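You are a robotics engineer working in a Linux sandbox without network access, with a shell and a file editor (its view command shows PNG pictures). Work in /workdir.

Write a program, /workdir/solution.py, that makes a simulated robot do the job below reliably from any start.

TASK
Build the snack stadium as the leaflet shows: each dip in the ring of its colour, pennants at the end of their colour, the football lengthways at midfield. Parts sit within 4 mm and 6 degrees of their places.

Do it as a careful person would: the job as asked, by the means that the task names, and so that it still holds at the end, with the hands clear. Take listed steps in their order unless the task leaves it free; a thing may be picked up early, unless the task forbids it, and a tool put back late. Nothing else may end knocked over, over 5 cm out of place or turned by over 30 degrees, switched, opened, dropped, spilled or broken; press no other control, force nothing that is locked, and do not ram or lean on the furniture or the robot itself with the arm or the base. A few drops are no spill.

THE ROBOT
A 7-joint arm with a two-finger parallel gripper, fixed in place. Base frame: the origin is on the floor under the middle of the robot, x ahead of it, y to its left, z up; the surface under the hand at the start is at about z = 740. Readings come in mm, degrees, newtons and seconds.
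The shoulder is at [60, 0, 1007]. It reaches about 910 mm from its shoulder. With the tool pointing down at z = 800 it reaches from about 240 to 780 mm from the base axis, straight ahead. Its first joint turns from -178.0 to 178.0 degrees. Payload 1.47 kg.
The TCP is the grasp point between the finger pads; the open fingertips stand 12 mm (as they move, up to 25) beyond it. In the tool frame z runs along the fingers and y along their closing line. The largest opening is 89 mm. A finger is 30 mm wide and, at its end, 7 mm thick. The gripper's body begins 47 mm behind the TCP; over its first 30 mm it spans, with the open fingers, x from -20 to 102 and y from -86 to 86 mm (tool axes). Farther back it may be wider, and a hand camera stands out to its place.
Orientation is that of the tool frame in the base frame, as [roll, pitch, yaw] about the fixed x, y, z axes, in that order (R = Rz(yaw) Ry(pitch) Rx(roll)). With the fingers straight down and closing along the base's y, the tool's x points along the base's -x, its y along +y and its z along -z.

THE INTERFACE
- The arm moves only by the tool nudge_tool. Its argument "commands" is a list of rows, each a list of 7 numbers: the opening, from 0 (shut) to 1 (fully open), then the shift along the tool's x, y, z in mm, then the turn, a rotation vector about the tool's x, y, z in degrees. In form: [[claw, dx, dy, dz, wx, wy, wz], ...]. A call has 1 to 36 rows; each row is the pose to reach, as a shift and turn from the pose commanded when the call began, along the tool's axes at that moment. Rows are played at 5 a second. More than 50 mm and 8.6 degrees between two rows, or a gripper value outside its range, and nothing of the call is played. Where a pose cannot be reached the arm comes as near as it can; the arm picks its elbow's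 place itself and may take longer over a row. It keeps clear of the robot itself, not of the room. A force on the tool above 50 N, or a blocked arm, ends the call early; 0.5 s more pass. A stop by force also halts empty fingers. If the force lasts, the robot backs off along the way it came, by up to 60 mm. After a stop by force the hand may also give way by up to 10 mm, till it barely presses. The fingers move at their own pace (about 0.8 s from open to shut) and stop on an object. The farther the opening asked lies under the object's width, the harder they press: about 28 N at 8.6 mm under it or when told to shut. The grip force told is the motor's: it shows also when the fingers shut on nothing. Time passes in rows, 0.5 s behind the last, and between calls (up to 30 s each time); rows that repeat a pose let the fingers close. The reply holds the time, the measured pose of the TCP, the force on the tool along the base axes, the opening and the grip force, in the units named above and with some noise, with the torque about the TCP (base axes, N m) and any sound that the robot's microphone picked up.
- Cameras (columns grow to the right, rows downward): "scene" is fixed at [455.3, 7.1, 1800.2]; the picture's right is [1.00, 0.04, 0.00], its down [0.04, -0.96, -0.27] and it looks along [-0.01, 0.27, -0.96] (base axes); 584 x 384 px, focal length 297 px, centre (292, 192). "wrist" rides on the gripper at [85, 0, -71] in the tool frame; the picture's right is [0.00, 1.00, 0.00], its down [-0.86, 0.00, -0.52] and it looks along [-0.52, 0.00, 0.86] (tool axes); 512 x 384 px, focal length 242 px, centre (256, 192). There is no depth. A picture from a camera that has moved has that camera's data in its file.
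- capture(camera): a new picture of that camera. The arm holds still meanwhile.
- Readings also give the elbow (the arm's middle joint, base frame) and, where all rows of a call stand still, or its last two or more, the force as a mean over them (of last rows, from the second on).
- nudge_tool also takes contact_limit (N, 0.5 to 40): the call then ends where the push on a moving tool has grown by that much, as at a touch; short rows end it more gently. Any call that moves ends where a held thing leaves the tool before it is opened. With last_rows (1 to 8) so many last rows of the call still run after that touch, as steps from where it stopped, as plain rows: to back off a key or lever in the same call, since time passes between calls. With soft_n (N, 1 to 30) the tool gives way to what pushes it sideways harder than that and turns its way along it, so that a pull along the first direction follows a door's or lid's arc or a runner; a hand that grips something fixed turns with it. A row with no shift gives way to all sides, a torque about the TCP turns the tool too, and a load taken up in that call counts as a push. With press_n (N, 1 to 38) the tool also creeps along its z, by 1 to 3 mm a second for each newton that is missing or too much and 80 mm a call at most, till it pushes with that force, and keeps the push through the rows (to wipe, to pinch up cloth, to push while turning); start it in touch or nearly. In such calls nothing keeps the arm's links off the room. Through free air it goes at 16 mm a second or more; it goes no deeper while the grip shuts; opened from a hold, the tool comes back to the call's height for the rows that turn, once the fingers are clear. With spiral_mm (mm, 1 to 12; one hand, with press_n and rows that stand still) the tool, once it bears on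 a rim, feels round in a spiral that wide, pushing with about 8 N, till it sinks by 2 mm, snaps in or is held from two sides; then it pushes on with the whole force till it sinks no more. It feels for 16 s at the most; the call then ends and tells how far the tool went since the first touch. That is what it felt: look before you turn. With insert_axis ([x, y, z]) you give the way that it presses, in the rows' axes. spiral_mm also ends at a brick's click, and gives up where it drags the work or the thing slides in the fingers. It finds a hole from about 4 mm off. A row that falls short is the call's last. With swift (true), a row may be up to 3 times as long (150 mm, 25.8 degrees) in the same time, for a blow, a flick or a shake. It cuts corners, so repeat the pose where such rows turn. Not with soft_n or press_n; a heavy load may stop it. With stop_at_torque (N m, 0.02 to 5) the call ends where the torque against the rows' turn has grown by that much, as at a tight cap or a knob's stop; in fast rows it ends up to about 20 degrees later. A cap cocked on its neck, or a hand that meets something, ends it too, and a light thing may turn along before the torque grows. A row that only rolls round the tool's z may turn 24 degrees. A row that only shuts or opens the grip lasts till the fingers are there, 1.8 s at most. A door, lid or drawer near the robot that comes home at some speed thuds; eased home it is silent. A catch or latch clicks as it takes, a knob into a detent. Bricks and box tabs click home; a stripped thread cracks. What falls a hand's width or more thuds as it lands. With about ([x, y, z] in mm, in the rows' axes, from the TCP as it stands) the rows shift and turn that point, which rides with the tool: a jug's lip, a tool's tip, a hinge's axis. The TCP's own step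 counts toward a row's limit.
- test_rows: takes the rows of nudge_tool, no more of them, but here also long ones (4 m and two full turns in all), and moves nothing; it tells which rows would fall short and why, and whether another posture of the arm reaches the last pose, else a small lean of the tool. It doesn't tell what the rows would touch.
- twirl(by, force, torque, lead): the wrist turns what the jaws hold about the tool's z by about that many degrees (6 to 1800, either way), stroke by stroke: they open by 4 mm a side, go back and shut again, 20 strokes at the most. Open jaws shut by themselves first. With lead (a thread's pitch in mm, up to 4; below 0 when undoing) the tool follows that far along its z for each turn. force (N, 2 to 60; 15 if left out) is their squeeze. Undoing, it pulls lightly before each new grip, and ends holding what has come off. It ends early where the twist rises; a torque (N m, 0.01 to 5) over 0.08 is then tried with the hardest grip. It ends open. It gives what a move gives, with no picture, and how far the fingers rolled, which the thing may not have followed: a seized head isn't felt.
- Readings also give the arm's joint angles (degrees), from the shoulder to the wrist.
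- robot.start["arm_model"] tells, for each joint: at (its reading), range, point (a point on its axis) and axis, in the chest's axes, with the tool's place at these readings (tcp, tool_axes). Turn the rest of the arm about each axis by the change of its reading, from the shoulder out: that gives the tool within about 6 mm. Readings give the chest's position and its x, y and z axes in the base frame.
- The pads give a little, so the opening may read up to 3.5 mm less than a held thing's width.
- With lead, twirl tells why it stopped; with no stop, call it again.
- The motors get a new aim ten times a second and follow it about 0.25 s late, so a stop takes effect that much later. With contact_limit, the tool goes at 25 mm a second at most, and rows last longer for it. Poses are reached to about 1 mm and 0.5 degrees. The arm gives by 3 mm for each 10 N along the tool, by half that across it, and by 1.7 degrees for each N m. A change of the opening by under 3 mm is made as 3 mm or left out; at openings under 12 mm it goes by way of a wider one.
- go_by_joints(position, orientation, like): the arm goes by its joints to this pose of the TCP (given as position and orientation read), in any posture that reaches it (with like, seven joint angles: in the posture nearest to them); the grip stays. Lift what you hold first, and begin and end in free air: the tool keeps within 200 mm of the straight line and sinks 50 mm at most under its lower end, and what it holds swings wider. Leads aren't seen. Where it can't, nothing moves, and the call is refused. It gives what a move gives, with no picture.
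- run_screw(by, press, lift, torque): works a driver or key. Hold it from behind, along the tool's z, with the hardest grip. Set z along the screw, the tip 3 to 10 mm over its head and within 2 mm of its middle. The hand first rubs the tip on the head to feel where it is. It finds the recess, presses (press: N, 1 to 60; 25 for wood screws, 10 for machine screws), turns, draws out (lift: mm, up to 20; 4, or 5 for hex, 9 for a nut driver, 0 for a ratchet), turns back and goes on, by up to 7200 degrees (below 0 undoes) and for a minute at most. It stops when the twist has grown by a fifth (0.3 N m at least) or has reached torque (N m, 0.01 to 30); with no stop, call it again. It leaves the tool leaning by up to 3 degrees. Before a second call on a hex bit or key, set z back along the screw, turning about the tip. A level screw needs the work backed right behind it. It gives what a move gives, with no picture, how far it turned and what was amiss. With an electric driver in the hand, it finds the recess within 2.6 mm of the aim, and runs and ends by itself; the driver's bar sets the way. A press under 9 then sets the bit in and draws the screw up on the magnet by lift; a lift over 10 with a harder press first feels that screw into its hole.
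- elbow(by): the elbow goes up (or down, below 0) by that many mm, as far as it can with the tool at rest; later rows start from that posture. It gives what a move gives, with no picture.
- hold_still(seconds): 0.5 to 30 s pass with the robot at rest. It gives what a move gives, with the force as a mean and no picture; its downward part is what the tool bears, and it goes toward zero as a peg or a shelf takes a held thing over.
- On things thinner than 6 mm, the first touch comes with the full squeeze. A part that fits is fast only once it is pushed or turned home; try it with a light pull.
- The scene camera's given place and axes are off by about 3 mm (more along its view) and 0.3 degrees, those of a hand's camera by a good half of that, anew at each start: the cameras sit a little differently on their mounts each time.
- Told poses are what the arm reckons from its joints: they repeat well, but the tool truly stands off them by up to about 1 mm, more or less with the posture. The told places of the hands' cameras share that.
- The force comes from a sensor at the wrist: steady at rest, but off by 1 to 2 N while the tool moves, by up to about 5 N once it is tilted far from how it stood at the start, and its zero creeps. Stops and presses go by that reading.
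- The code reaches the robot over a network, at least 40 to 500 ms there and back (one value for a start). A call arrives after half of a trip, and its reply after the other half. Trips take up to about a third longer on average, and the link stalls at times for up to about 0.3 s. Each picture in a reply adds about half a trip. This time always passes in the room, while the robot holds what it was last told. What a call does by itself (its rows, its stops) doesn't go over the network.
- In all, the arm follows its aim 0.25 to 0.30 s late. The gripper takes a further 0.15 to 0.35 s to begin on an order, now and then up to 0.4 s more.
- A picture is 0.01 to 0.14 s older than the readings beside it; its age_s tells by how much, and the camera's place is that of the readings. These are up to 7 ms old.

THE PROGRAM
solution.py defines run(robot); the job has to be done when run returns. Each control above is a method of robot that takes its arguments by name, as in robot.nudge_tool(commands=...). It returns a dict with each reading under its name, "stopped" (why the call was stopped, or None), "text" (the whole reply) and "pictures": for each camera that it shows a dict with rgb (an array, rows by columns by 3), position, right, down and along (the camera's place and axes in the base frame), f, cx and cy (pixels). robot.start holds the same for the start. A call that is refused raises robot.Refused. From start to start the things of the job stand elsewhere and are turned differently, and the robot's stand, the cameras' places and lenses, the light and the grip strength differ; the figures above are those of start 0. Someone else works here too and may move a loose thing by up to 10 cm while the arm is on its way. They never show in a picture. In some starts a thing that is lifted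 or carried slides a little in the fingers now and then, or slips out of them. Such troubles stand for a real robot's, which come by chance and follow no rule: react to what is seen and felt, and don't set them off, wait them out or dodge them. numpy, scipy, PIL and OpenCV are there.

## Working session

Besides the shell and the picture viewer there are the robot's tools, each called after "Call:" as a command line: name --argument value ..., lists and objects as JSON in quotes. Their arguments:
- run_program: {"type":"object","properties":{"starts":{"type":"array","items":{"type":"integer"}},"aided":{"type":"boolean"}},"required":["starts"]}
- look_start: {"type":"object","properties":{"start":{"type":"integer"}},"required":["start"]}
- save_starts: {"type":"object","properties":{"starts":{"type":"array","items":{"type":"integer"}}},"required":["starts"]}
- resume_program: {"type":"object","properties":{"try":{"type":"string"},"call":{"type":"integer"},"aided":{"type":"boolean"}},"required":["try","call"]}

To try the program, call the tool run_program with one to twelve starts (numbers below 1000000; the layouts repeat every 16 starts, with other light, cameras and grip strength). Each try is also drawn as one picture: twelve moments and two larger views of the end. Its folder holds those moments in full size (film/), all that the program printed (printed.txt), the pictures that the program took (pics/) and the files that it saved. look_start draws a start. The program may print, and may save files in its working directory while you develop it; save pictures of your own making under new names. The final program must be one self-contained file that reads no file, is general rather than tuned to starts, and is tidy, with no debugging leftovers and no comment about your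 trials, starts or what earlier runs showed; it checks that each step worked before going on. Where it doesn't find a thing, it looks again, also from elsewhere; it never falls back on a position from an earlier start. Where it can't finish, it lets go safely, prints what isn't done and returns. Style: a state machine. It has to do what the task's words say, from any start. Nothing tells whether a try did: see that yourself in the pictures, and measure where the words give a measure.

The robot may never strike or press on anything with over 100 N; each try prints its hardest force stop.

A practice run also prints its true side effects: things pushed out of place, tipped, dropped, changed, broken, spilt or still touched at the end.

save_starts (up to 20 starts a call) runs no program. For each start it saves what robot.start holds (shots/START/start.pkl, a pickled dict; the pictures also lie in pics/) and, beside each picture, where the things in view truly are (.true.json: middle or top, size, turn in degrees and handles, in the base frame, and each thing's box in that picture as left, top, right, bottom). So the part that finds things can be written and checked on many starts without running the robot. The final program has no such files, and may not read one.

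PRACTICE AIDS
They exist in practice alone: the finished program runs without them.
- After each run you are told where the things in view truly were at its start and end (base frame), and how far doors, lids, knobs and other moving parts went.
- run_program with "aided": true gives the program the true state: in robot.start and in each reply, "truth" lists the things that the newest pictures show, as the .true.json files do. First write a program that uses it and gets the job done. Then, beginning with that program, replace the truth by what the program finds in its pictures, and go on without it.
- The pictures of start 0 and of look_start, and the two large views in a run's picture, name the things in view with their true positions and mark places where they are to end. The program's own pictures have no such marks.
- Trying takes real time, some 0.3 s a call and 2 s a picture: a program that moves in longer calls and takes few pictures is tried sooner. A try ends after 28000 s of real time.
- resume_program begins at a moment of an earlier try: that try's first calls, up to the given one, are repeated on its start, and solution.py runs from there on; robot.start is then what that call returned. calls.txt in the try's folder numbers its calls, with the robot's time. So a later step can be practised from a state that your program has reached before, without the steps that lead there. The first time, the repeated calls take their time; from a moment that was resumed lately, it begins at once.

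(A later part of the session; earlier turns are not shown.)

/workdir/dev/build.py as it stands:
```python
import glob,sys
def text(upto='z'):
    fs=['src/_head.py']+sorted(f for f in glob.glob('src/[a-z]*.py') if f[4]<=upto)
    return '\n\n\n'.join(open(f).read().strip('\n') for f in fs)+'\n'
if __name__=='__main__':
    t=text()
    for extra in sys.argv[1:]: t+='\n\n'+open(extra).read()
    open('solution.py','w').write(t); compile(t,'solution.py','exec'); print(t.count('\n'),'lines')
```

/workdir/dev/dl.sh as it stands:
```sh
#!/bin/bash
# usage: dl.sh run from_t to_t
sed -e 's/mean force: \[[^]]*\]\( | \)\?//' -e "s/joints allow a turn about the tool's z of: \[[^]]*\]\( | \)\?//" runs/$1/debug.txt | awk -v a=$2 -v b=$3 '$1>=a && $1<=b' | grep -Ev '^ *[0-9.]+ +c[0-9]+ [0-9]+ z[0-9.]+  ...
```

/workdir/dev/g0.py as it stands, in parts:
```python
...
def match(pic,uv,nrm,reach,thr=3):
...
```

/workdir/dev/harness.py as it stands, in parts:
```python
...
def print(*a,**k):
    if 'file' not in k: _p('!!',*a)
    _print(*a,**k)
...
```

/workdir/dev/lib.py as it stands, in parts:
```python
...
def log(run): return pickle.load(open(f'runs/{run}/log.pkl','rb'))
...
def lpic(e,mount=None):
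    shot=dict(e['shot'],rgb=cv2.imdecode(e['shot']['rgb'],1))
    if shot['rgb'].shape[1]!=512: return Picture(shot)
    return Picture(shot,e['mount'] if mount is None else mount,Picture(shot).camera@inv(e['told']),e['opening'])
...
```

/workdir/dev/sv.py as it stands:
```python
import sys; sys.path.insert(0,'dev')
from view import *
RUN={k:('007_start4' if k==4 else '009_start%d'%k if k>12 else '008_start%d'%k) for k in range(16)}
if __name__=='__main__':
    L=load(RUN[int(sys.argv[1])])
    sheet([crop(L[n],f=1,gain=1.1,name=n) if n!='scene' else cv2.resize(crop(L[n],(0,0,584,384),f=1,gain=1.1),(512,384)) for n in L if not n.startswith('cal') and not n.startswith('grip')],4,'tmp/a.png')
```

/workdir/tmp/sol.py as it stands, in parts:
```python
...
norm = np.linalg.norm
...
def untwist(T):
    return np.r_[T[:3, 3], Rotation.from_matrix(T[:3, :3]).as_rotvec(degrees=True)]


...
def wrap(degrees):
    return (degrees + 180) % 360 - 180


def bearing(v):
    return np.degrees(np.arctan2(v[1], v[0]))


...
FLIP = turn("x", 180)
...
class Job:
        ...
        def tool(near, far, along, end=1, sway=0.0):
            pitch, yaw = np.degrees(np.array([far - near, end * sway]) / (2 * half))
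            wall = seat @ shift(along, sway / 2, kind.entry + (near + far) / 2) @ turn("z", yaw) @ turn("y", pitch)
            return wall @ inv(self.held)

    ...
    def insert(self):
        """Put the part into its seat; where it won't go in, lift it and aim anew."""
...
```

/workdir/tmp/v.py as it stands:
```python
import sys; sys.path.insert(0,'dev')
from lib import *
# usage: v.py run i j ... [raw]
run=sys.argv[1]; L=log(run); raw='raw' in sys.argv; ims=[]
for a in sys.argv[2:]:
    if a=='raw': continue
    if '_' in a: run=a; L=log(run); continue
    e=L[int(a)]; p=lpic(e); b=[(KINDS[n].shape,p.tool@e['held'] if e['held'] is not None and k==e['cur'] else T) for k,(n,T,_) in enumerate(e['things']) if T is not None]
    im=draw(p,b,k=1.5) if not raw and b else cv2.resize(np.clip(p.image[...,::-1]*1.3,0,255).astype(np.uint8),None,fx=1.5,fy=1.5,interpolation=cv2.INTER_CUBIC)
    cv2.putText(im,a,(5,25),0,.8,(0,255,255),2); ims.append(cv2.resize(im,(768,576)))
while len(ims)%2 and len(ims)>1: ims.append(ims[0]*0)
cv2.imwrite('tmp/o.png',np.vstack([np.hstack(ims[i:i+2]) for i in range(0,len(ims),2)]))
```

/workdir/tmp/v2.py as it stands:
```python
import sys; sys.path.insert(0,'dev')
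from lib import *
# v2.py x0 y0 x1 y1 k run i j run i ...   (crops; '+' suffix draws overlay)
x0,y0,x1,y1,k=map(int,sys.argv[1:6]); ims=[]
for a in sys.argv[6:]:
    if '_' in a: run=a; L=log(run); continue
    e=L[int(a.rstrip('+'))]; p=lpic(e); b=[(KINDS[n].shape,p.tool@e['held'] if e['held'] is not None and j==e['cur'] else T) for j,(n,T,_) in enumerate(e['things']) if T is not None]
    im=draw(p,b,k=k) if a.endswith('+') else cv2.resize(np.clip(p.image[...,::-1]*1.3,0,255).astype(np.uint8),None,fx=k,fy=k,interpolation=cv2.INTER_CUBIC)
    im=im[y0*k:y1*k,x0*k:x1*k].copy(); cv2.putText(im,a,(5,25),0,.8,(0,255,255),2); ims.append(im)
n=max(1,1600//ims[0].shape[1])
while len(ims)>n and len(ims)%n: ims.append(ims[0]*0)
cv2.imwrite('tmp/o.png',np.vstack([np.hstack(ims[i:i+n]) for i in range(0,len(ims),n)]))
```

```bash
cd /workdir; python tmp/sum.py 024 | grep -v "steps farther" | cut -c1-190
```

```text
== 024_start5 1411.8 !! Not done: the orange pennant at (150, 110) on the 
   white dip at (62, -74) |  130.5 SEARCH call 40
   short wall at (-150, 0) |  838.6 held s0.80 n80 [-0.45 0.05 1.31 0. -2.06 -0.03] SLID [-0.19 0.04 1.08 0. -2.67 -0.02]
   orange pennant at (150, -110) | 1034.1 held s0.84 n151 [ 1.11 -0.04 -1.59 -0.08 0.79 -0.06] SLID [ 1.11 -0.04 -1.59 -0.08 0.79 -0.06]
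   orange pennant at (150, -110) | 1090.5 placed orange pennant [-4.28 -3.29 -0. 0.09 -0. -0.06] BAD
   orange pennant at (150, 110) | 1106.5 !! Interrupted in GRASP: the orange pennant is not in the hand
   orange pennant at (150, 110) | 1112.2 SEARCH call 446
   orange pennant at (150, 110) | 1127.3 lost ['orange pennant'] cpu 2.3
   orange pennant at (150, 110) | 1127.3 SURVEY call 453
   orange pennant at (150, 110) | 1176.0 lost ['orange pennant'] cpu 0.7
   orange pennant at (150, 110) | 1337.2 SEARCH call 548
   orange pennant at (150, 110) | 1353.3 lost ['orange pennant'] cpu 2.4
   orange pennant at (150, 110) | 1353.3 SURVEY call 555
   orange pennant at (150, 110) | 1403.6 lost ['orange pennant'] cpu 0.8
   orange pennant at (150, 110) | 1403.6 lost ['orange pennant'] cpu 6.2
   inserts 20 spirals 2 final 0
== 024_start6 1191.5 !! Not done: the blue pennant at (-150, -110) on the 
   tower at (150, -110) |  483.6 held s0.60 n297 [ 0.79 -0.63 -0.48 -0.02 -0.6 -0.02] SLID [ 0.57 -0.63 4.71 -0.03 -0.53 -0.03]
   short wall at (150, 0) |  754.0 held s0.60 n80 [ 0.22 -0.33 1.65 0. -0.61 -0.1 ] SLID [ 0.85 -0.37 4.32 0. -0. -0.06]
   blue pennant at (-150, 110) |  986.5 placed blue pennant [-0.41 1.85 -0.01 0.06 -0. 5.36] BAD
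   inserts 23 spirals 2 final (3.2, 0.1)
   true in hand: pic 73 t 483.6 tower [ 0.4 -0.9  4.6] tilt 0 vs 0.2
   true in hand: pic 104 t 757.3 short wall [ 0.5 -0.5 -4.3] tilt 0 vs 0.2
== 024_start7 1462.2 !! Not done: the blue pennant at (-150, -110) on the 
   football at (0, 0) |  388.8 SEARCH call 169
   tower at (-150, 110) |  469.6 !! Interrupted in GRASP: stopped in row 5: the held thing left the tool; the commanded pose is now the measured one
   tower at (-150, 110) |  475.6 SEARCH call 211
   tower at (150, 110) |  556.3 !! Interrupted in CARRY: stopped in row 4: the held thing left the tool; the commanded pose is now the measured one
   tower at (150, 110) |  561.4 SEARCH call 255
   long wall at (0, 110) |  743.3 held s0.89 n102 [-0.99 -0.68 2.32 -0. -1.13 -0. ] SLID [-0.06 -0.67 2.27 -0. -1.36 -0.01]
   long wall at (0, -110) |  806.4 !! Interrupted in CARRY: stopped in row 7: the held thing left the tool; the commanded pose is now the measured one
   long wall at (0, -110) |  811.4 SEARCH call 368
   short wall at (-150, 0) |  918.4 held s0.58 n83 [-0.03 -0.32 2.81 0. -0.69 -0.05] SLID [-0.15 -0.41 8.39 0. -0.3 -0.02]
   blue pennant at (-150, -110) | 1139.1 PUT_BACK call 511
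   blue pennant at (-150, -110) | 1233.9 PUT_BACK call 559
   blue pennant at (-150, -110) | 1329.1 PUT_BACK call 606
   blue pennant at (-150, -110) | 1331.1 held s0.79 n175 [ 1.87 -0.72 -1.25 0.02 -0.73 -0.02] SLID [ 1.87 -0.72 -1.25 0.02 -0.73 -0.02]
   blue pennant at (-150, -110) | 1369.4 PUT_BACK call 629
   blue pennant at (-150, -110) | 1410.0 PUT_BACK call 652
   blue pennant at (-150, -110) | 1447.2 PUT_BACK call 673
   inserts 19 spirals 0 final 0
   true in hand: pic 121 t 922.1 short wall [ 0.8  0.6 -8.3] tilt 0 vs 0.4
== 024_start8 1342.5 !! Not done: the blue pennant at (-150, -110) on the 
   white dip at (62, -74) |  258.2 held s0.62 n189 [ 0.48 0.22 -0.18 0.68 2.35 0. ] SLID [ 0.48 0.22 -0.18 0.68 2.35 0. ]
   goal post at (-113, 0) |  338.7 held s0.68 n135 [ 1.79 -0. -1.15 -0.02 0.55 0.03] SLID [ 1.79 -0. -1.15 -0.02 0.55 0.03]
   blue pennant at (-150, -110) |  918.6 held s0.83 n154 [ 2.06 0.08 -0.81 -0.04 -0.31 -0.57] SLID [ 2.06 0.08 -0.81 -0.04 -0.31 -0.57]
   blue pennant at (-150, -110) |  931.9 placed blue pennant [ 2.41 -0.51 0.01 0.16 0.03 -4.49] BAD
   blue pennant at (-150, 110) | 1008.6 held s0.32 n162 [-1.24 0.13 0.29 0.01 -1.57 0.26] SLID [-1.24 0.13 0.29 0.01 -1.57 0.26]
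   blue pennant at (-150, 110) | 1028.6 placed blue pennant [-3.56 -3.38 -0. 0.06 -0.01 3.55] BAD
   orange pennant at (150, -110) | 1054.9 held s0.85 n156 [ 1.6 -0.2 -0.58 -0.06 1.07 -0.02] SLID [ 1.6 -0.2 -0.58 -0.06 1.07 -0.02]
   orange pennant at (150, -110) | 1125.3 placed orange pennant [-0.17 -0.19 0.03 -0.04 0.01 4.23] BAD
   blue pennant at (-150, -110) | 1182.1 !! Interrupted in GRASP: the blue pennant is not in the hand
   blue pennant at (-150, -110) | 1187.5 SEARCH call 516
   blue pennant at (-150, -110) | 1202.8 lost ['blue pennant'] cpu 2.2
   blue pennant at (-150, -110) | 1202.8 SURVEY call 523
   blue pennant at (-150, -110) | 1245.5 lost ['blue pennant'] cpu 0.8
   blue pennant at (-150, -110) | 1245.5 lost ['blue pennant'] cpu 6.6
   blue pennant at (-150, 110) | 1279.5 held s0.76 n161 [ 2.1 -0.24 -0.65 -0.01 0.06 0.04] SLID [ 2.1 -0.24 -0.65 -0.01 0.06 0.04]
   inserts 23 spirals 5 final 0
   true in hand: pic 19 t 136.5 yellow dip [3.7 0.2 0. ] tilt 0 vs 0.1
   true in hand: pic 31 t 219.3 green dip [3.6 0.4 0.8] tilt 0 vs 0.1
   true in hand: pic 37 t 258.2 white dip [ 3.6 -0.2  0.8] tilt 0 vs 0.5
   true in hand: pic 43 t 295.9 goal post [ 2.9  0.4 -2. ] tilt 1 vs 0.2
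   true in hand: pic 44 t 302.2 goal post [ 3.8  0.2 -1.3] tilt 1 vs 0.1
   true in hand: pic 49 t 338.7 goal post [ 4.1 -0.1 -1.3] tilt 0 vs 0.6
   true in hand: pic 67 t 473.4 tower [3.4 0.6 1.1] tilt 0 vs 0.1
   true in hand: pic 97 t 737.7 short wall [4.9 0.5 0.2] tilt 0 vs 0.3
   true in hand: pic 98 t 741.4 short wall [5.2 0.2 0.1] tilt 0 vs 0.3
== 024_start10 1243.0 !! The snack stadium is built.
    |  79.1 lost ['orange pennant'] cpu 58.6
    |  79.1 SURVEY call 34
    |  149.6 lost ['orange pennant'] cpu 0.7
   goal post at (113, 0) |  344.9 held s0.71 n152 [ 1.42 -0.08 -1.67 -0.07 -0.42 0.05] SLID [ 1.42 -0.08 -1.67 -0.07 -0.42 0.05]
   long wall at (0, -110) |  632.6 held s0.93 n86 [-1.07 0.1 2.41 -0.03 -1.69 0.24] SLID [-0.06 0.08 2.45 -0.03 -1.81 0.25]
   long wall at (0, 110) |  696.6 held s1.00 n88 [-1.26 0.15 2.92 -0.02 -1.22 0.19] SLID [-0.07 0.12 2.71 -0.02 -1.55 0.21]
   orange pennant at (150, -110) |  929.9 held s0.85 n162 [ 1.37 -0.12 -1.49 -0.02 0.18 -0.08] SLID [ 1.37 -0.12 -1.49 -0.02 0.18 -0.08]
   blue pennant at (-150, -110) |  970.9 held s0.86 n159 [ 2.16 -0.05 -1.53 -0.01 0.21 0.1 ] SLID [ 2.16 -0.05 -1.53 -0.01 0.21 0.1 ]
   orange pennant at (150, 110) | 1015.9 held s0.84 n154 [ 1.41 -0.04 -1.24 -0.03 1.15 -0.46] SLID [ 1.41 -0.04 -1.24 -0.03 1.15 -0.46]
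   orange pennant at (150, 110) | 1070.1 placed orange pennant [ 2.84 3.71 0.04 -0.04 0.01 0.16] BAD
   blue pennant at (-150, 110) | 1097.8 held s0.85 n154 [ 1.37 0.03 -0.7 -0.03 1.28 0.47] SLID [ 1.37 0.03 -0.7 -0.03 1.28 0.47]
   inserts 22 spirals 3 final (3.3, 0.3)
== 024_start11  988.9 !! Not done: the blue pennant at (-150, -110) on the 
   white dip at (62, -74) |  126.0 SEARCH call 40
   short wall at (-150, 0) |  797.9 held s0.83 n84 [-0.31 -0.55 0.07 0.01 -1.63 -0.05] SLID [-0.1 -0.55 0.02 0.01 -2.02 -0.05]
   short wall at (150, 0) |  860.3 !! Interrupted in CARRY: stopped in row 12: the held thing left the tool; the commanded pose is now the measured one
   short wall at (150, 0) |  865.4 SEARCH call 374
   short wall at (150, 0) |  917.1 !! Interrupted in GRASP: the short wall is not in the hand
   short wall at (150, 0) |  923.8 SEARCH call 404
   short wall at (150, 0) |  938.7 lost ['short wall'] cpu 0.5
   short wall at (150, 0) |  938.7 SURVEY call 411
   short wall at (150, 0) |  983.0 lost ['short wall'] cpu 0.7
   short wall at (150, 0) |  983.0 lost ['short wall'] cpu 3.8
   inserts 14 spirals 0 final 0
   true in hand: pic 96 t 731.7 long wall [-2.7 -0.9 -2.4] tilt 0 vs 0.2
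```

```bash
cd /workdir; dev/dl.sh 024_start5 1005 1112 | grep -v "fit board" | cut -c1-170 | tail -52
```

```text
1010.0    pic 117 call 410
1010.0      fit orange pennant s0.93 p0.77 n186 [-0.93 -0.26  0.11 -0.01 -0.01 -0.43]
1014.0    pic 118 call 413
1014.0      fit orange pennant s0.94 p0.63 n190 [ 0.1  -0.05  0.04  0.01  0.01  0.04]
1019.4    pic 119 call 416
1019.4      fit orange pennant s0.89 p0.57 n182 [ 0.42 -0.28  0.27 -0.03 -0.   -0.01]
1019.4 GRASP call 416
1022.3    c417 4  z824.9 F[1.2, 0.0, 0.0] M[0.02, 0.21, 0.01] w12.0 g26 
1024.5    c418 5 co5 z855.4 F[1.2, -0.1, -0.5] M[0.03, 0.21, 0.01] w12.0 g25 
1024.5 CARRY call 418
1029.7 ALIGN call 419
1029.7    pic 120 call 420
1029.7      held s0.84 n153 [ 0.54 -0.05 -1.26 -0.07  0.07 -0.06] 
1029.7      fit tower s0.90 p0.93 n313 [-0.14 -0.86 -0.05  0.04  0.06  0.29]
1034.1    pic 121 call 423
1034.1      held s0.84 n151 [ 1.11 -0.04 -1.59 -0.08  0.79 -0.06] SLID [ 1.11 -0.04 -1.59 -0.08  0.79 -0.06]
1034.1      fit tower s0.93 p0.84 n288 [-0.15  1.12  0.16 -0.16  0.04  0.03]
1034.1 INSERT call 423
1037.1    c424 7  [-0.12  0.18 26.41 -0.04  0.12  0.05] F[ 0.64  0.64 -0.  ] M[-0.11  0.12  0.01] w12.0 g26 
1041.2    c425 16 pr8so1 [ 0.04  0.47 24.6  -0.24  0.32  0.05] F[1.47 0.09 8.4 ] M[-0.16  0.14  0.02] w12.0 g26 
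1058.3    c426 10 pr10sp4 [ 0.18 -0.12 22.71 -0.34  0.32 -0.85] F[0.83 0.03 9.  ] M[-0.21  0.2   0.02] w11.6 g26 the tool went since the first touch: [-0.2, -0.5, -2.3]
1062.2    c427 15 pr12so1 [ 0.59  0.31 22.71 -0.04  0.02  0.15] F[ 0.9   0.25 12.1 ] M[-0.27  0.1   0.01] w11.6 g26 
1079.3    c428 10 pr10sp4 [ 0.66 -0.18 20.71 -0.24  0.02  0.25] F[1.69 0.16 7.  ] M[-0.13  0.12  0.01] w11.6 g26 the tool went since the first touch: [-0.3, -0.2, -1.5]
1083.0    c429 14 pr20so1 [ 5.44 -0.45  1.92 -0.24  0.12  0.15] F[ 4.15  1.38 11.7 ] M[-0.11  0.04 -0.  ] w11.6 g26 
1085.5    c430 8 pr3so1 [ 5.17 -2.11  2.32 -0.74  0.32  0.16] F[1.48 2.06 2.9 ] M[-0.09  0.15 -0.01] w11.6 g26 
1085.5 RELEASE call 430
1087.6    c431 4  z881.1 F[1.2, 0.1, 0.1] M[0.0, 0.2, 0.02] w32.4 g0 heard: thud
1090.5    c432 10  z948.3 F[1.4, 0.2, 0.2] M[0.0, 0.24, 0.01] w32.4 g0 
1090.5 VERIFY call 432
1090.5    pic 122 call 433
1090.5      fit orange pennant s0.43 p0.14 n181 [-3.84 -3.42 -0.    0.09 -0.   -0.06]
1090.5    placed orange pennant [-4.28 -3.29 -0.    0.09 -0.   -0.06] BAD
1090.5 CHOOSE call 433
1090.5    the orange pennant at (150, 110) on the board cost 0.6 grip 0.0 pick 0.3 place 0.3 open 32/32 at [ 0.  0. 79.] pick [ 34. 326. 882. -79.   0.   0.] place [ 38. 
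1090.5 APPROACH call 434
1094.6    pic 123 call 436
1098.1    pic 124 call 439
1103.5    pic 125 call 442
1103.5 GRASP call 442
1106.5    c443 4  z882.7 F[1.2, 0.3, 0.1] M[-0.03, 0.21, 0.01] w0.0 g21 
1106.5 !! Interrupted in GRASP: the orange pennant is not in the hand
1106.5 RECOVER call 443
```

```bash
cd /workdir; python tmp/v2.py 140 100 380 384 2 024_start5 119 120 121+ 121 122 122+; cat > tmp/tw.py <<'EOF'
import sys; sys.path.insert(0,'dev')
from lib import *
L=log(sys.argv[1])
for i in map(int,sys.argv[2:]):
    e=L[i]; p=lpic(e); print(i,'tool',p.tool[:3,3],untwist(p.tool@FLIP)[3:])
    for t in e['truth']:
        if 'tower' in t['name'] or 'field' in t['name']:
            c=min([(n,T) for n,T,_ in e['things'] if T is not None and n in('tower','board')],key=lambda q:norm(q[1][:2,3]-t['centre'][:2])); print('   ',t['name'],t['centre'],t.get('tilt'),'est-true',c[1][:2,3]-t['centre'][:2])
EOF
python tmp/tw.py 024_start5 120 121 122
```

```text
120 tool [337.23 181.01 945.94] [  0.27  -0.16 -45.08]
    stadium field [308.0, 364.0, 761.0] 0 est-true [0.11 0.75]
    corner tower [336.0, 180.0, 789.0] 0 est-true [0.57 1.06]
    corner tower [491.0, 336.0, 789.0] 0 est-true [0.53 0.35]
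    corner tower [280.0, 548.0, 789.0] 0 est-true [-0.27 -0.08]
    corner tower [124.0, 392.0, 789.0] 0 est-true [0.32 0.38]
121 tool [337.01 180.39 917.93] [  0.26  -0.16 -45.06]
    stadium field [308.0, 364.0, 761.0] 0 est-true [-0.16  0.84]
    corner tower [336.0, 180.0, 789.0] 0 est-true [0.64 0.41]
    corner tower [491.0, 336.0, 789.0] 0 est-true [0.24 0.29]
    corner tower [280.0, 548.0, 789.0] 0 est-true [-0.4   0.03]
    corner tower [124.0, 392.0, 789.0] 0 est-true [0.07 0.61]
122 tool [338.87 175.39 948.62] [ -0.12   1.77 -44.91]
    stadium field [308.0, 364.0, 761.0] 0 est-true [ 0.7  -0.13]
    corner tower [336.0, 180.0, 789.0] 0 est-true [0.82 0.15]
    corner tower [491.0, 336.0, 789.0] 0 est-true [ 1.12 -0.47]
    corner tower [280.0, 548.0, 789.0] 0 est-true [ 0.24 -0.98]
    corner tower [124.0, 392.0, 789.0] 0 est-true [ 0.89 -0.59]
```

View /workdir/tmp/o.png

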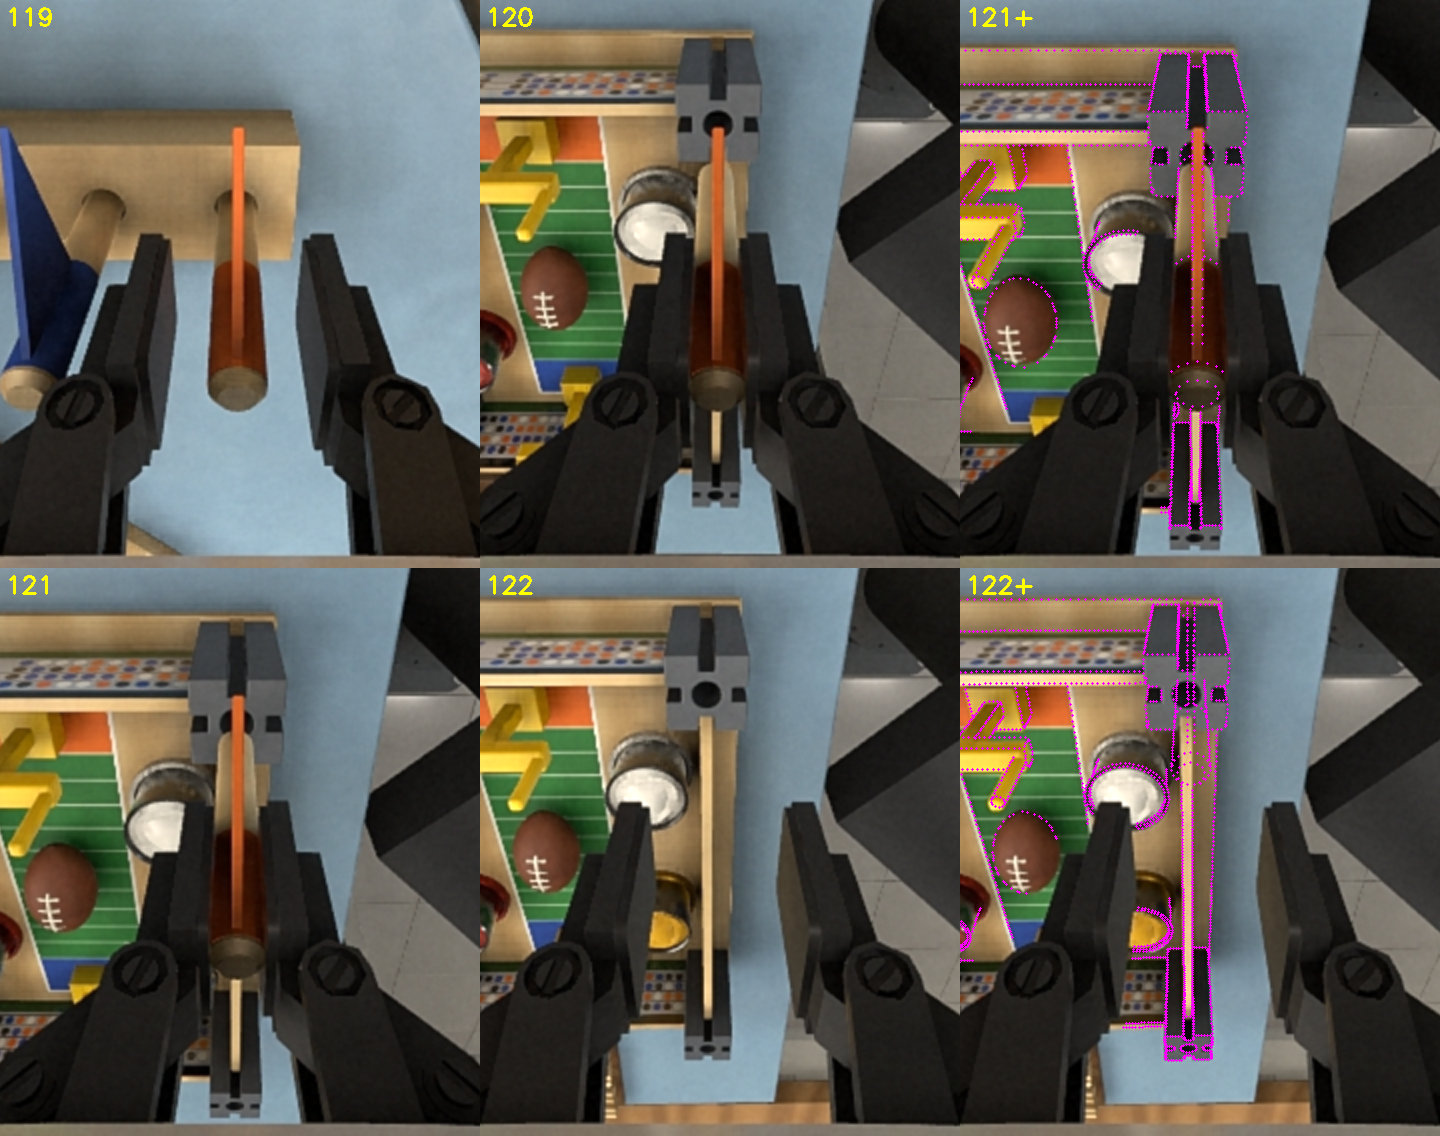

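```bash
cd /workdir; t=$(grep -m1 "INSPECT" runs/024_start6/debug.txt | awk '{print int($1)}'); dev/dl.sh 024_start6 $t 2000 | grep -v "pic \|final" | cut -c1-150 | head -48; echo; grep -h -A3 "VERIFY" runs/024_start*/debug.txt | grep "fit" | grep -v board | sed -E 's/^ *[0-9.]+ +fit //; s/ \[.*//' | python -c "
import sys,collections,re
d=collections.defaultdict(list)
for l in sys.stdin:
    m=re.match(r'(.*) s([\d.]+) p([-\d.]+) n(\d+)',l); d[m[1]].append((float(m[2]),float(m[3])))
for k,v in d.items(): print(k,sorted(v)[:4],'minp',sorted(p for s,p in v)[:4])
"
```

```text
1055.7    c499 10  z951.2 F[0.7, 0.1, 1.0] M[-0.03, 0.06, 0.03] w32.5 g0 
1055.7 VERIFY call 499
1055.7      fit board s0.88 p0.58 n174 [ 0.9   0.08  0.15 -0.01  0.    0.17]
1055.7      fit blue pennant s0.56 p0.36 n179 [-0.81 -0.07  0.   -0.   -0.01 -1.41]
1055.7    placed blue pennant [-0.96  0.1   0.   -0.   -0.01 -1.41] OK
1055.7 CHOOSE call 500
1055.7 INSPECT call 500
1076.1      fit board s1.00 p0.74 n143 [ 0.47 -0.2  -2.06 -0.   -0.02 -0.23]
1076.1      fit board s0.99 p0.74 n146 [ 0.72 -0.39 -2.51 -0.01 -0.01 -0.24]
1076.1      fit board s0.99 p0.68 n134 [ 0.05 -0.26 -2.58 -0.01 -0.   -0.22]
1076.1      fit board s1.00 p0.67 n141 [ 1.56 -0.24 -2.28  0.01 -0.04 -0.25]
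1076.1      fit long wall s0.93 p0.88 n848 [ 0.09  1.02  0.7   0.08  0.   -0.05]
1076.1      fit long wall s0.90 p0.93 n1213 [ 0.47 -0.13  0.16 -0.03 -0.01 -0.  ]
1076.1      fit short wall s0.89 p0.77 n658 [ 0.01  1.36 -0.19  0.17  0.03 -0.25]
1076.1      fit short wall s0.74 p0.93 n678 [ 0.   -1.32  0.1  -0.08  0.04  0.11]
1076.1      fit goal post s0.76 p0.67 n1118 [ 0.77 -0.27  1.17 -0.1  -0.01  1.11]
1076.1      fit goal post s0.69 p0.17 n1117 [ 0.29  0.35  0.73 -0.05 -0.29 -0.34]
1076.1      fit scoreboard s0.87 p0.88 n647 [-0.31  1.62 -0.07  0.13  0.06 -0.05]
1076.1      fit blue pennant s0.66 p0.77 n323 [-0.01  0.16  0.36 -0.02 -0.02  0.3 ]
1076.1      fit orange pennant s0.79 p0.80 n357 [ 0.73  0.97 -0.02 -0.07  0.    0.45]
1076.1      fit orange pennant s0.81 p0.82 n346 [ 2.08 -0.14  0.47 -0.01  0.03 -0.65]
1076.1      fit blue pennant s0.67 p0.74 n377 [ 0.58  1.61 -0.25  0.16  0.1   7.67]
1076.1      fit tower s0.86 p0.92 n668 [-0.5  -2.89  0.51  0.14 -0.02  0.96]
1076.1      fit tower s0.73 p0.79 n840 [ 0.46  0.08  0.27 -0.07  0.06  1.67]
1076.1      fit tower s0.77 p0.82 n707 [-0.72 -1.28 -0.49 -0.01 -0.01  1.89]
1076.1      fit tower s0.80 p0.90 n833 [ 0.68 -1.57 -0.48  0.07  0.11 -0.74]
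1076.1      fit football s0.95 p0.87 n224 [-0.86 -0.08  0.7   0.   -0.    0.  ]
1076.1      fit red dip s0.67 p0.82 n650 [ 0.67 -0.45  0.41  0.01 -0.05  0.16]
1076.1      fit green dip s0.70 p0.95 n646 [ 0.91 -0.56 -0.2  -0.03  0.07  0.05]
1076.1      fit yellow dip s0.73 p0.89 n643 [ 0.06 -0.06  0.09  0.   -0.   -0.11]
1076.1      fit white dip s0.72 p0.96 n650 [ 0.22 -0.61  0.19 -0.01 -0.04  0.08]
1076.1 CHOOSE call 509
1076.1    the blue pennant at (-150, -110) on the board cost 3.6 grip 0.0 pick 0.3 place 0.3 open 32/32 at [ 0.  0. 79.] pick [ 63. 442. 883.  80.   0
1076.1 APPROACH call 510
1100.5 GRASP call 519
1102.7    c520 4  z882.7 F[0.8, 0.1, 1.3] M[0.05, 0.08, 0.0] w12.0 g28 
1102.7 INSERT call 520
1104.7    c521 7 pr8so1 [ 3.09 -0.44 -0.46  0.24  0.04  7.89] F[-0.41 -1.42  6.2 ] M[-0.03 -0.11 -0.  ] w12.0 g28 
1106.9    c522 8 pr3so1 [ 3.03  0.34 -0.26  0.14  0.03  7.89] F[-0.28 -0.85  1.8 ] M[-0.05 -0.09  0.01] w12.0 g28 
1106.9 RELEASE call 522
1108.7    c523 4  z882.4 F[0.6, -0.2, 1.1] M[0.05, 0.07, 0.0] w32.5 g0 
1111.3    c524 10  z947.1 F[0.5, -0.1, 1.3] M[0.03, 0.07, 0.01] w32.5 g0 
1111.3 VERIFY call 524
1111.3      fit board s0.86 p0.74 n167 [ 0.1   0.24 -0.28 -0.03  0.    0.01]
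1111.3      fit blue pennant s0.69 p0.40 n177 [-0.9   0.09  0.03  0.03  0.01  2.61]
1111.3    placed blue pennant [-0.55  0.19  0.03  0.03  0.01  2.61] OK
1111.3 CHOOSE call 525
1111.3 INSPECT call 525

white dip [(0.82, 0.87), (0.85, 0.78), (0.86, 0.96), (0.88, 0.88)] minp [0.78, 0.82, 0.87, 0.88]
green dip [(0.84, 0.92), (0.87, 0.76), (0.89, 0.91), (0.89, 0.94)] minp [0.76, 0.82, 0.88, 0.91]
red dip [(0.8, 0.88), (0.84, 0.91), (0.85, 0.72), (0.9, 0.89)] minp [0.72, 0.85, 0.88, 0.89]
yellow dip [(0.81, 0.85), (0.82, 0.81), (0.85, 0.89), (0.91, 0.83)] minp [0.81, 0.83, 0.84, 0.85]
goal post [(0.75, 0.61), (0.78, 0.67), (0.81, 0.58), (0.82, 0.7)] minp [0.4, 0.48, 0.5, 0.51]
football [(0.81, 0.82), (0.9, 0.83), (0.94, 0.79), (0.96, 0.79)] minp [0.76, 0.79, 0.79, 0.82]
tower [(0.81, 0.81), (0.82, 0.83), (0.85, 0.71), (0.85, 0.77)] minp [0.61, 0.69, 0.71, 0.73]
long wall [(0.92, 0.72), (0.93, 0.88), (0.98, 0.86), (0.99, 0.77)] minp [0.69, 0.72, 0.75, 0.77]
short wall [(0.85, 0.51), (0.87, 0.64), (0.93, 0.55), (0.94, 0.9)] minp [0.4, 0.51, 0.54, 0.55]
orange pennant [(0.43, 0.14), (0.5, 0.43), (0.59, 0.51), (0.61, 0.43)] minp [0.14, 0.38, 0.43, 0.43]
blue pennant [(0.43, 0.76), (0.46, 0.11), (0.47, 0.37), (0.56, 0.36)] minp [0.11, 0.36, 0.37, 0.4]
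```

```bash
cd /workdir; dev/dl.sh 024_start7 1105 1140 | cut -c1-250 | grep -v "fit \|pic "; dev/dl.sh 024_start11 850 925 | cut -c1-200 | grep -v "fit board"; python tmp/v.py 024_start11 109 110 111 113
```

```text
1106.3    c492 4  z877.3 F[0.1, -0.2, -0.7] M[0.02, 0.01, 0.02] w31.6 g0 
1109.1    c493 10  z945.8 F[0.2, -0.3, -0.8] M[0.03, 0.01, 0.02] w31.6 g0 
1109.1 VERIFY call 493
1109.1    placed blue pennant [-0.05 -0.72  0.   -0.02  0.01 -0.2 ] OK
1109.1 CHOOSE call 494
1109.1    the blue pennant at (-150, -110) on the board cost 2.6 grip 0.6 pick 2.0 place 0.0 open 26/32 at [-2.08 -0.   78.82] pick [-28. 597. 824.  38.   0. -10.] place [ 20. 654. 883. -10.   0. -10.] cpu 0.6
1109.1 APPROACH call 495
1123.2 GRASP call 503
1125.5    c504 4  z824.2 F[0.1, -0.3, -0.6] M[0.03, 0.01, 0.02] w12.0 g24 
1127.6    c505 5 co5 z854.6 F[0.1, -0.3, -0.9] M[0.02, 0.02, 0.02] w12.0 g24 
1127.6 CARRY call 505
1127.6 !! Interrupted in CARRY: row 16 steps farther than a row can; nothing moved
1127.6 RECOVER call 505
1132.6 CARRY call 507
1132.6 !! Interrupted in CARRY: row 12 steps farther than a row can; nothing moved
1132.6 RECOVER call 507
1135.9 CARRY call 509
1135.9 !! Interrupted in CARRY: row 12 steps farther than a row can; nothing moved
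1135.9 RECOVER call 509
1139.1 PUT_BACK call 511
 852.9    pic 107 call 368
 852.9      fit short wall s0.96 p0.76 n115 [-0.56  0.32 -0.04 -0.    0.    0.08]
 852.9 GRASP call 368
 855.2    c369 4  z805.4 F[-0.5, -1.0, -0.3] M[0.13, -0.06, 0.02] w6.1 g23 
 857.3    c370 5 co5 z835.1 F[-0.3, -1.0, -0.8] M[0.13, -0.05, 0.02] w6.1 g24 
 857.3 CARRY call 370
 860.3    c371 31  z925.5 F[-0.7, -0.9, -0.4] M[0.13, -0.09, 0.01] w0.0 g20 heard: thud | stopped in row 12: the held thing left the tool; the commanded pose is now the measured one
 860.3 !! Interrupted in CARRY: stopped in row 12: the held thing left the tool; the commanded pose is now the measured one
 860.3 RECOVER call 371
 865.4 CHOOSE call 374
 865.4 SEARCH call 374
 870.8    pic 108 call 377
 875.3    pic 109 call 379
 879.7    pic 110 call 381
 879.7      fit short wall s0.41 p0.69 n438 [ 1.75  0.37 -0.05 -0.    0.01  0.71]
 879.7      fit short wall s0.28 p0.26 n515 [-0.43  4.03 -0.01 -0.    0.    4.23]
 879.7      fit short wall s0.33 p0.41 n843 [ 2.05 -0.31 -0.11  0.    0.    0.21]
 879.7    lost [] cpu 1.3
 879.7 CHOOSE call 381
 879.7    the short wall at (150, 0) on the board cost 20.3 grip 4.5 pick 7.0 place 5.9 open 15/20 at [20.93 -0.   63.88] pick [ 48. 517. 812. -92.   0. -25.] place [ 28. 532. 816.  20.  -0. -25.] cpu
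 879.7 APPROACH call 382
 892.0    pic 111 call 385
 892.0      fit short wall s0.46 p0.38 n191 [-7.85 -2.84 -0.   -0.   -0.    1.65]
 896.5    pic 112 call 388
 896.5      fit short wall s0.56 p0.31 n140 [-8.12 -1.14 -0.01  0.01 -0.   -0.05]
 900.9    pic 113 call 391
 900.9      fit short wall s0.61 p0.13 n111 [-3.6  -2.26  0.02  0.    0.    0.02]
 900.9 CHOOSE call 391
 900.9    the short wall at (150, 0) on the board cost 15.5 grip 3.8 pick 1.4 place 5.9 open 26/20 at [20.93 -0.   60.88] pick [ 46. 524. 809. -88.   0. -25.] place [ 28. 533. 813.  20.  -0. -25.] cpu
 900.9 APPROACH call 392
 904.9    pic 114 call 394
 904.9      fit short wall s0.44 p0.31 n185 [ 0.08  1.99  0.01 -0.   -0.    0.07]
 909.8    pic 115 call 397
 909.8      fit short wall s0.57 p0.32 n132 [ 0.66  0.27 -0.02 -0.    0.   -0.11]
 914.4    pic 116 call 400
 914.4      fit short wall s0.63 p0.07 n107 [-2.73 -2.22 -0.    0.    0.    0.03]
 914.4 GRASP call 400
 917.1    c401 4  z808.8 F[-0.4, -1.0, -0.3] M[0.1, -0.07, 0.08] w0.0 g18 
 917.1 !! Interrupted in GRASP: the short wall is not in the hand
 917.1 RECOVER call 401
 923.8 CHOOSE call 404
 923.8 SEARCH call 404
```

```bash
cd /workdir; python tmp/v.py 024_start11 108 109 110 111 raw; python - <<'EOF'
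import sys; sys.path.insert(0,'dev')
from lib import *
L=log('024_start11')
print([t for t in L[110]['truth'] if 'short' in t['name']])
# which loose things were moved by someone?
import glob
for run in ['024_start5','024_start6','024_start7','024_start8','024_start10','024_start11','021_start9','021_start4']:
    L=log(run); first={}
    for i,e in enumerate(L):
        cur=e['things'][e['cur']][0] if e['cur'] is not None else None
        for t in e['truth'] or []:
            known=first.setdefault(t['name'],[])
            if not any(norm(np.array(t['centre'])-c)<6 for c in known):
                known.append(np.array(t['centre']))
                if i>16 and t['centre'][2]<800 and e['state'] in('approach','search'): print(run,i,e['state'],'target',cur,'|',t['name'],t['centre'],t.get('tilt'))
EOF
```

```text
[{'name': 'short stadium wall', 'centre': [291.0, 434.0, 781.0], 'size': [196.0, 6.0, 58.0], 'yaw': 49.0, 'tilt': 0, 'foot_top_z': [752.0, 810.0]}, {'name': 'short stadium wall', 'centre': [119.0, 615.0, 767.0], 'size': [196.0, 6.0, 58.0], 'yaw': 45.0, 'tilt': 90, 'foot_top_z': [764.0, 770.0]}]
024_start5 17 approach target white dip | sour cream dip [423.0, 51.0, 758.0] 0
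024_start7 66 search target tower | corner tower [626.0, 305.0, 778.0] 0
024_start7 78 search target tower | corner tower [493.0, 286.0, 778.0] 0
024_start11 17 approach target white dip | sour cream dip [555.0, -36.0, 758.0] 0
024_start11 108 search target short wall | short stadium wall [119.0, 615.0, 767.0] 90
021_start9 35 approach target green dip | guacamole dip [292.0, -287.0, 758.0] 0
021_start9 42 search target green dip | guacamole dip [332.0, -206.0, 758.0] 180
```

View /workdir/tmp/o.png

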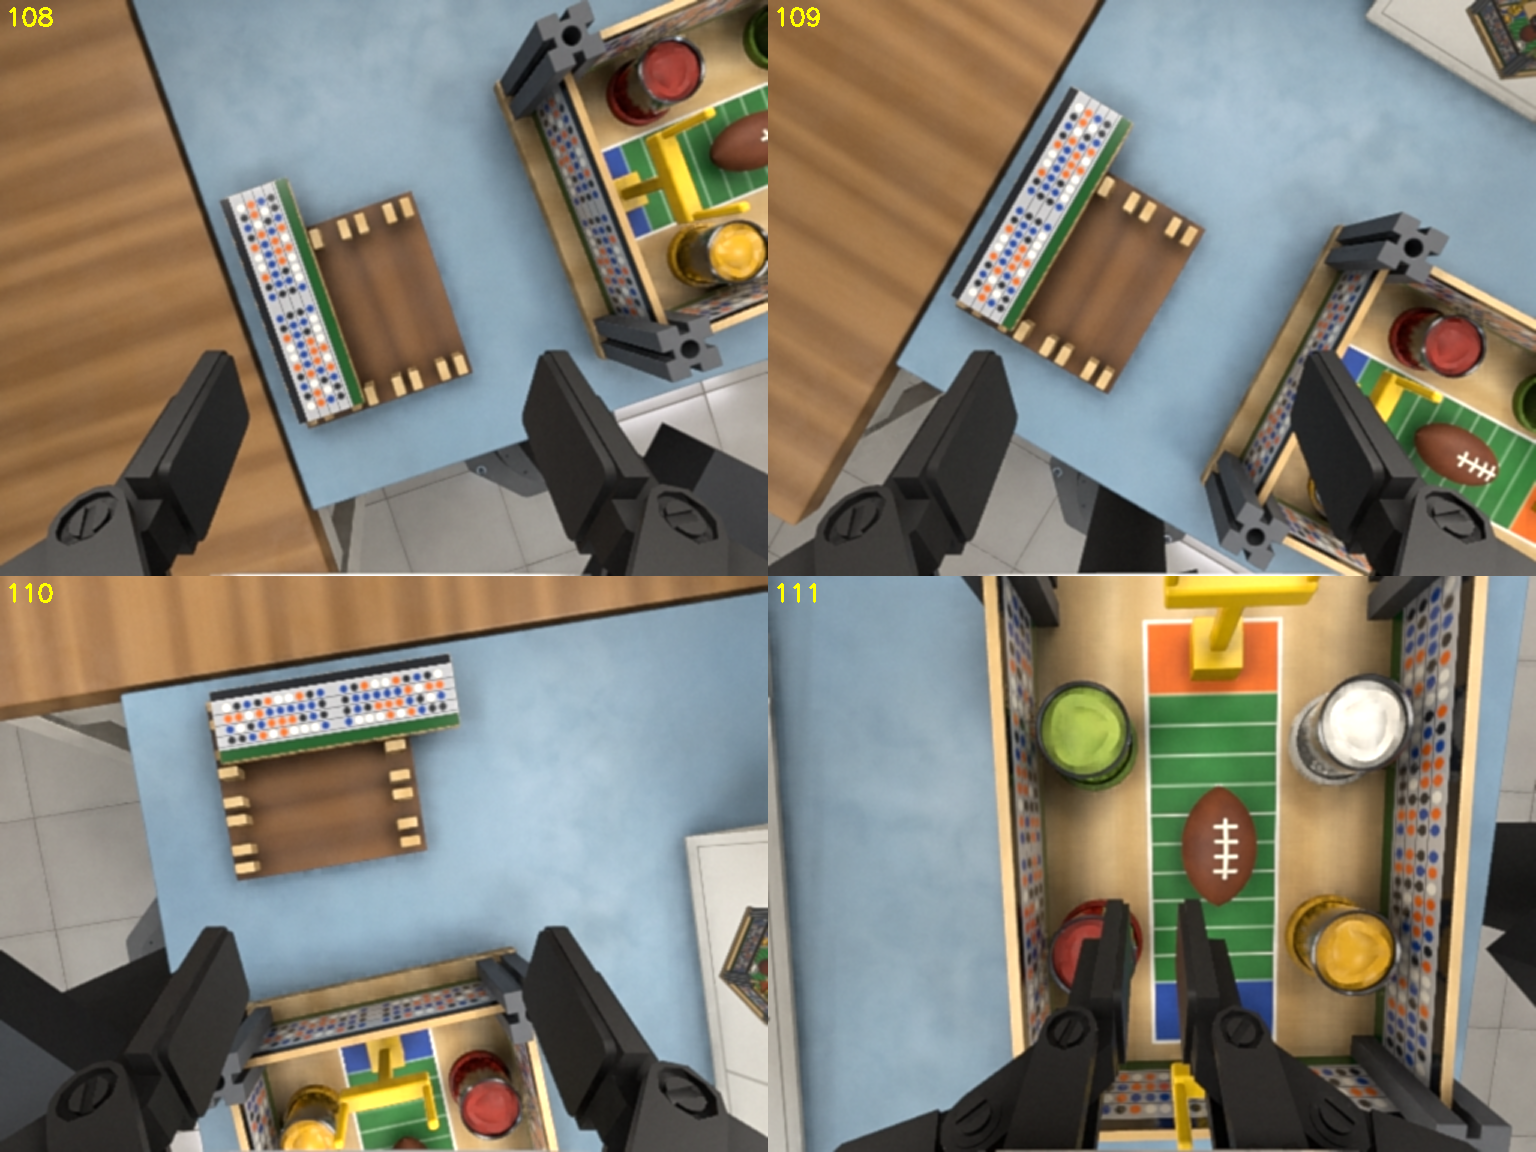

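```bash
cd /workdir; for s in 10 6; do n=$(grep -n "the scoreboard at" runs/024_start$s/debug.txt | head -1 | cut -d: -f1); sed -n "$n,$((n+34))p" runs/024_start$s/debug.txt | grep -v "pic \|call" | sed -e 's/mean force: \[[^]]*\]\( | \)\?//' | cut -c1-150 | head -20; echo; done; grep -h "placed short\|placed long" runs/024_start6/debug.txt; python - <<'EOF'
import sys; sys.path.insert(0,'dev')
from lib import *
for run in ['024_start6','024_start10']:
    L=log(run); s=''
    for i,e in enumerate(L):
        B=e['things'][0][1]; t=[t for t in e['truth'] or [] if 'field' in t['name']]
        if B is not None and t and i%6==0: s+='%d:%s '%(i,str(np.r_[B[:2,3]-t[0]['centre'][:2],B[2,3]-740,wrap(bearing(B[:3,0])-t[0]['yaw'])].round(1)).replace('  ',' '))
    print(s)
EOF
```

```text
 860.7    the scoreboard at (0, 110) on the board cost 1.1 grip 0.7 pick 0.1 place 0.3 open 42/42 at [ 0.  0. 56.] pick [ 11. 580. 795. -14.   0.  -0.
 867.3      fit scoreboard s0.95 p0.67 n152 [ 0.64  0.76  0.31  0.1  -0.03  0.05]
 872.2      fit scoreboard s0.97 p0.67 n153 [ 0.01  0.12  0.52 -0.01  0.04 -0.02]
 876.0      fit scoreboard s0.98 p0.64 n153 [-0.04 -0.06  0.   -0.01  0.01  0.03]
 878.2    c404 4  z796.6 F[0.5, -0.2, 0.4] M[0.0, 0.09, 0.0] w22.0 g27 
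 880.2    c405 5 co5 z826.7 F[0.4, 0.5, -0.5] M[-0.08, 0.07, 0.0] w22.0 g27 
 888.9      held s0.87 n126 [ 1.15 -0.07  0.17  0.05 -0.23  0.08] 
 888.9      fit board s1.00 p0.53 n146 [-0.79  0.81  0.16  0.01  0.05  0.02]
 888.9      fit long wall s1.00 p0.63 n70 [ 0.   -0.15 -0.01  0.02  0.01  0.06]
 893.1      held s0.86 n126 [ 0.81 -0.04 -0.55  0.07  0.57  0.09] 
 893.1      fit board s0.99 p0.47 n127 [-0.23  0.14  0.08 -0.01 -0.    0.02]
 893.1      fit long wall s0.86 p0.42 n50 [ 0.   -0.05 -0.01  0.01  0.01  0.13]
 895.2    c412 6  [ 0.07 -0.23 16.37  0.1  -0.2  -0.23] F[-0.42 -0.85 -0.1 ] M[ 0.13 -0.06  0.01] w22.0 g26 
 898.5    c413 13 pr8so1 [ 0.58 -1.04 -0.53 -0.1  -0.11  0.27] F[-0.27 -0.15  6.8 ] M[ 0.11 -0.1  -0.01] w22.0 g26 
 900.7    c414 8 pr3so1 [ 0.37  0.12 -0.33  0.   -0.11  0.37] F[ 0.15 -1.84  2.5 ] M[ 0.05 -0.08  0.02] w22.0 g26 
 902.5    c415 4  z851.7 F[0.9, -0.4, 0.4] M[0.06, 0.14, 0.01] w42.0 g0 
 905.0    c416 9  z902.7 F[1.0, -0.1, 0.0] M[0.01, 0.14, 0.0] w42.0 g0 
 905.0      fit board s0.99 p0.56 n136 [ 0.11  0.05 -0.04  0.01  0.01 -0.01]
 905.0      fit scoreboard s0.90 p0.89 n143 [ 1.73  0.24 -0.12  0.01  0.01  0.07]
 905.0    placed scoreboard [ 1.73  0.94 -0.12  0.01  0.01  0.07] OK

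 791.4    the scoreboard at (0, 110) on the board cost 7.1 grip 3.7 pick 2.1 place 1.4 open 36/42 at [-8.03 -0.   52.92] pick [ 18. 628. 793. -64.   0
 797.8      fit scoreboard s0.93 p0.88 n91 [ 0.2   0.03  0.2  -0.    0.    0.  ]
 802.4      fit scoreboard s0.82 p0.88 n92 [-0.2  -0.16  0.   -0.    0.   -0.21]
 806.5      fit scoreboard s0.87 p0.81 n77 [-0.04  0.02  0.14  0.   -0.   -0.04]
 808.7    c381 4  z793.0 F[0.3, -0.6, 0.2] M[0.11, 0.07, 0.04] w22.0 g28 
 810.6    c382 5 co5 z823.4 F[0.3, -0.5, -0.3] M[0.08, 0.06, 0.02] w22.0 g28 
 815.2      held s0.70 n63 [-0.59 -0.31  0.11 -0.01 -0.74  0.04] 
 815.2      fit board s0.93 p0.51 n103 [-0.49 -0.37 -0.5   0.01  0.03  0.02]
 815.2      fit long wall s0.93 p0.79 n54 [ 0.02  0.12  0.   -0.02 -0.    0.17]
 819.4      held s0.63 n63 [-1.03 -0.24  0.73  0.   -0.23 -0.  ] 
 819.4      fit board s0.98 p0.59 n114 [ 0.39  0.06  0.26  0.   -0.03  0.04]
 819.4      fit long wall s0.93 p0.85 n69 [ 0.02  0.26  0.01 -0.04 -0.   -0.23]
 821.4    c388 6  [-0.15  0.23 17.17 -0.05 -0.11  0.01] F[ 0.64 -0.07 -0.1 ] M[0.01 0.13 0.01] w22.0 g28 
 824.6    c389 13 pr8so1 [-0.1   1.62 -0.45  0.1  -0.01 -0.05] F[ 0.85 -1.12  7.5 ] M[-0.    0.01  0.04] w22.0 g28 
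 826.8    c390 8 pr3so1 [-0.21  0.7  -0.17  0.1   0.19 -0.05] F[ 0.64 -0.21  3.1 ] M[-0.02 -0.04  0.  ] w22.0 g27 
 828.6    c391 4  z847.7 F[0.4, -0.5, 0.3] M[0.09, 0.08, 0.01] w42.0 g0 
 831.0    c392 9  z906.5 F[0.3, -0.4, 0.2] M[0.07, 0.06, 0.0] w42.0 g0 
 831.0      fit board s0.98 p0.66 n148 [-0.75  0.43  0.32  0.    0.02 -0.07]
 831.0      fit scoreboard s0.76 p0.86 n92 [ 0.02 -0.6  -0.01  0.01 -0.    0.2 ]
 831.0    placed scoreboard [ 0.02 -1.36 -0.01  0.01 -0.    0.2 ] OK

 606.4    placed long wall [-0.   -0.36 -0.03  0.01  0.01  0.  ] OK
 669.7    placed long wall [ 0.51 -1.18 -0.04  0.01  0.03  0.09] OK
 730.7    placed short wall [-1.25 -0.7  -0.    0.02  0.03  0.19] OK
 791.4    placed short wall [-0.92 -0.53 -0.02  0.01  0.02 -0.05] OK
12:[-1.1 -0.  0. -0.1] 18:[ 5.5 1.1 -0.1 -1.8] 24:[ 0.1 -1.  0.  0. ] 30:[-0.5 -0.2 0.2 -0. ] 36:[ 0.2 -0.3 0.2 -0.1] 42:[ 0.1 0.2 0.1 -0. ] 48:[-0.7 -0.5 -0.1 -0. ] 54:[-0.5 0. -0.1 -0.1] 60:[-0.6 -0.3 -0. -0.1] 66:[-0.6 -0.3 -0.1 0. ] 72:[-0.8 -0.8 -0.6 -0.1] 78:[-0.2 -0.6 -0.1 -0.2] 84:[-0.7 -0.2 -0.1 0. ] 90:[-0.6 -1. -0. -0. ] 96:[-0.2 -0.1 0.3 -0.1] 102:[-0.5 -0.1 0. -0.1] 108:[-0.1 -0.4 0.2 -0.1] 114:[ 4.2 -1.9 -0.2 -0.1] 120:[ 1.4 0.6 -0.2 -0.1] 126:[ 1.1 -1.8 -0.4 -0.1] 132:[-0.6 -0.2 0.2 -0.2] 138:[-1.6 0.7 0.1 -0.1] 144:[-2.1 -0.6 0.4 0.2] 150:[-0.8 -0.8 -0.6 -0.4] 156:[-1.1 -0.9 -0.5 -0.4] 
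12:[-1.6 1.  0. -0. ] 18:[-1. -0.4 -0.1 -0.2] 24:[-1. -0.4 -0.1 -0.2] 30:[-1. -0.2 -0. -0.1] 36:[-0.4 0.2 -0.2 -0.2] 42:[ 0.1 0.8 0.3 -0.4] 48:[-0.8 -0.4 0. -0.2] 54:[-0.7 0.7 0.6 -0.1] 60:[ 0.2 0.3 -0.2 -0.2] 66:[-1. -0.7 0.2 -0.2] 72:[-0.6 -1. -0.2 -0.1] 78:[-1.3 -0.5 0.2 0. ] 84:[-1.2 0.7 -0.1 -0.2] 90:[-1.6 0.2 0.2 -0.2] 96:[-2.2 1.1 -0.1 0. ] 102:[-1.1 -0.2 0.1 -0.2] 108:[-0.9 0.9 0.6 -0.2] 114:[-0.6 0.9 0.2 -0.2] 120:[-1.5 0.2 0.2 -0.2] 126:[-1.4 1.6 0.4 -0.2] 132:[-0.2 0.2 -0.4 -0.2] 138:[-0.4 0.3 -0.2 -0.4] 144:[-1. -1. -0.2 -0.3] 150:[ 0.1 -0.  0.4 -0.2] 156:[-1.1 -0.5 -0.3 0.1] 162:[-0.6 -0.2 0.2 -0.2] 
```

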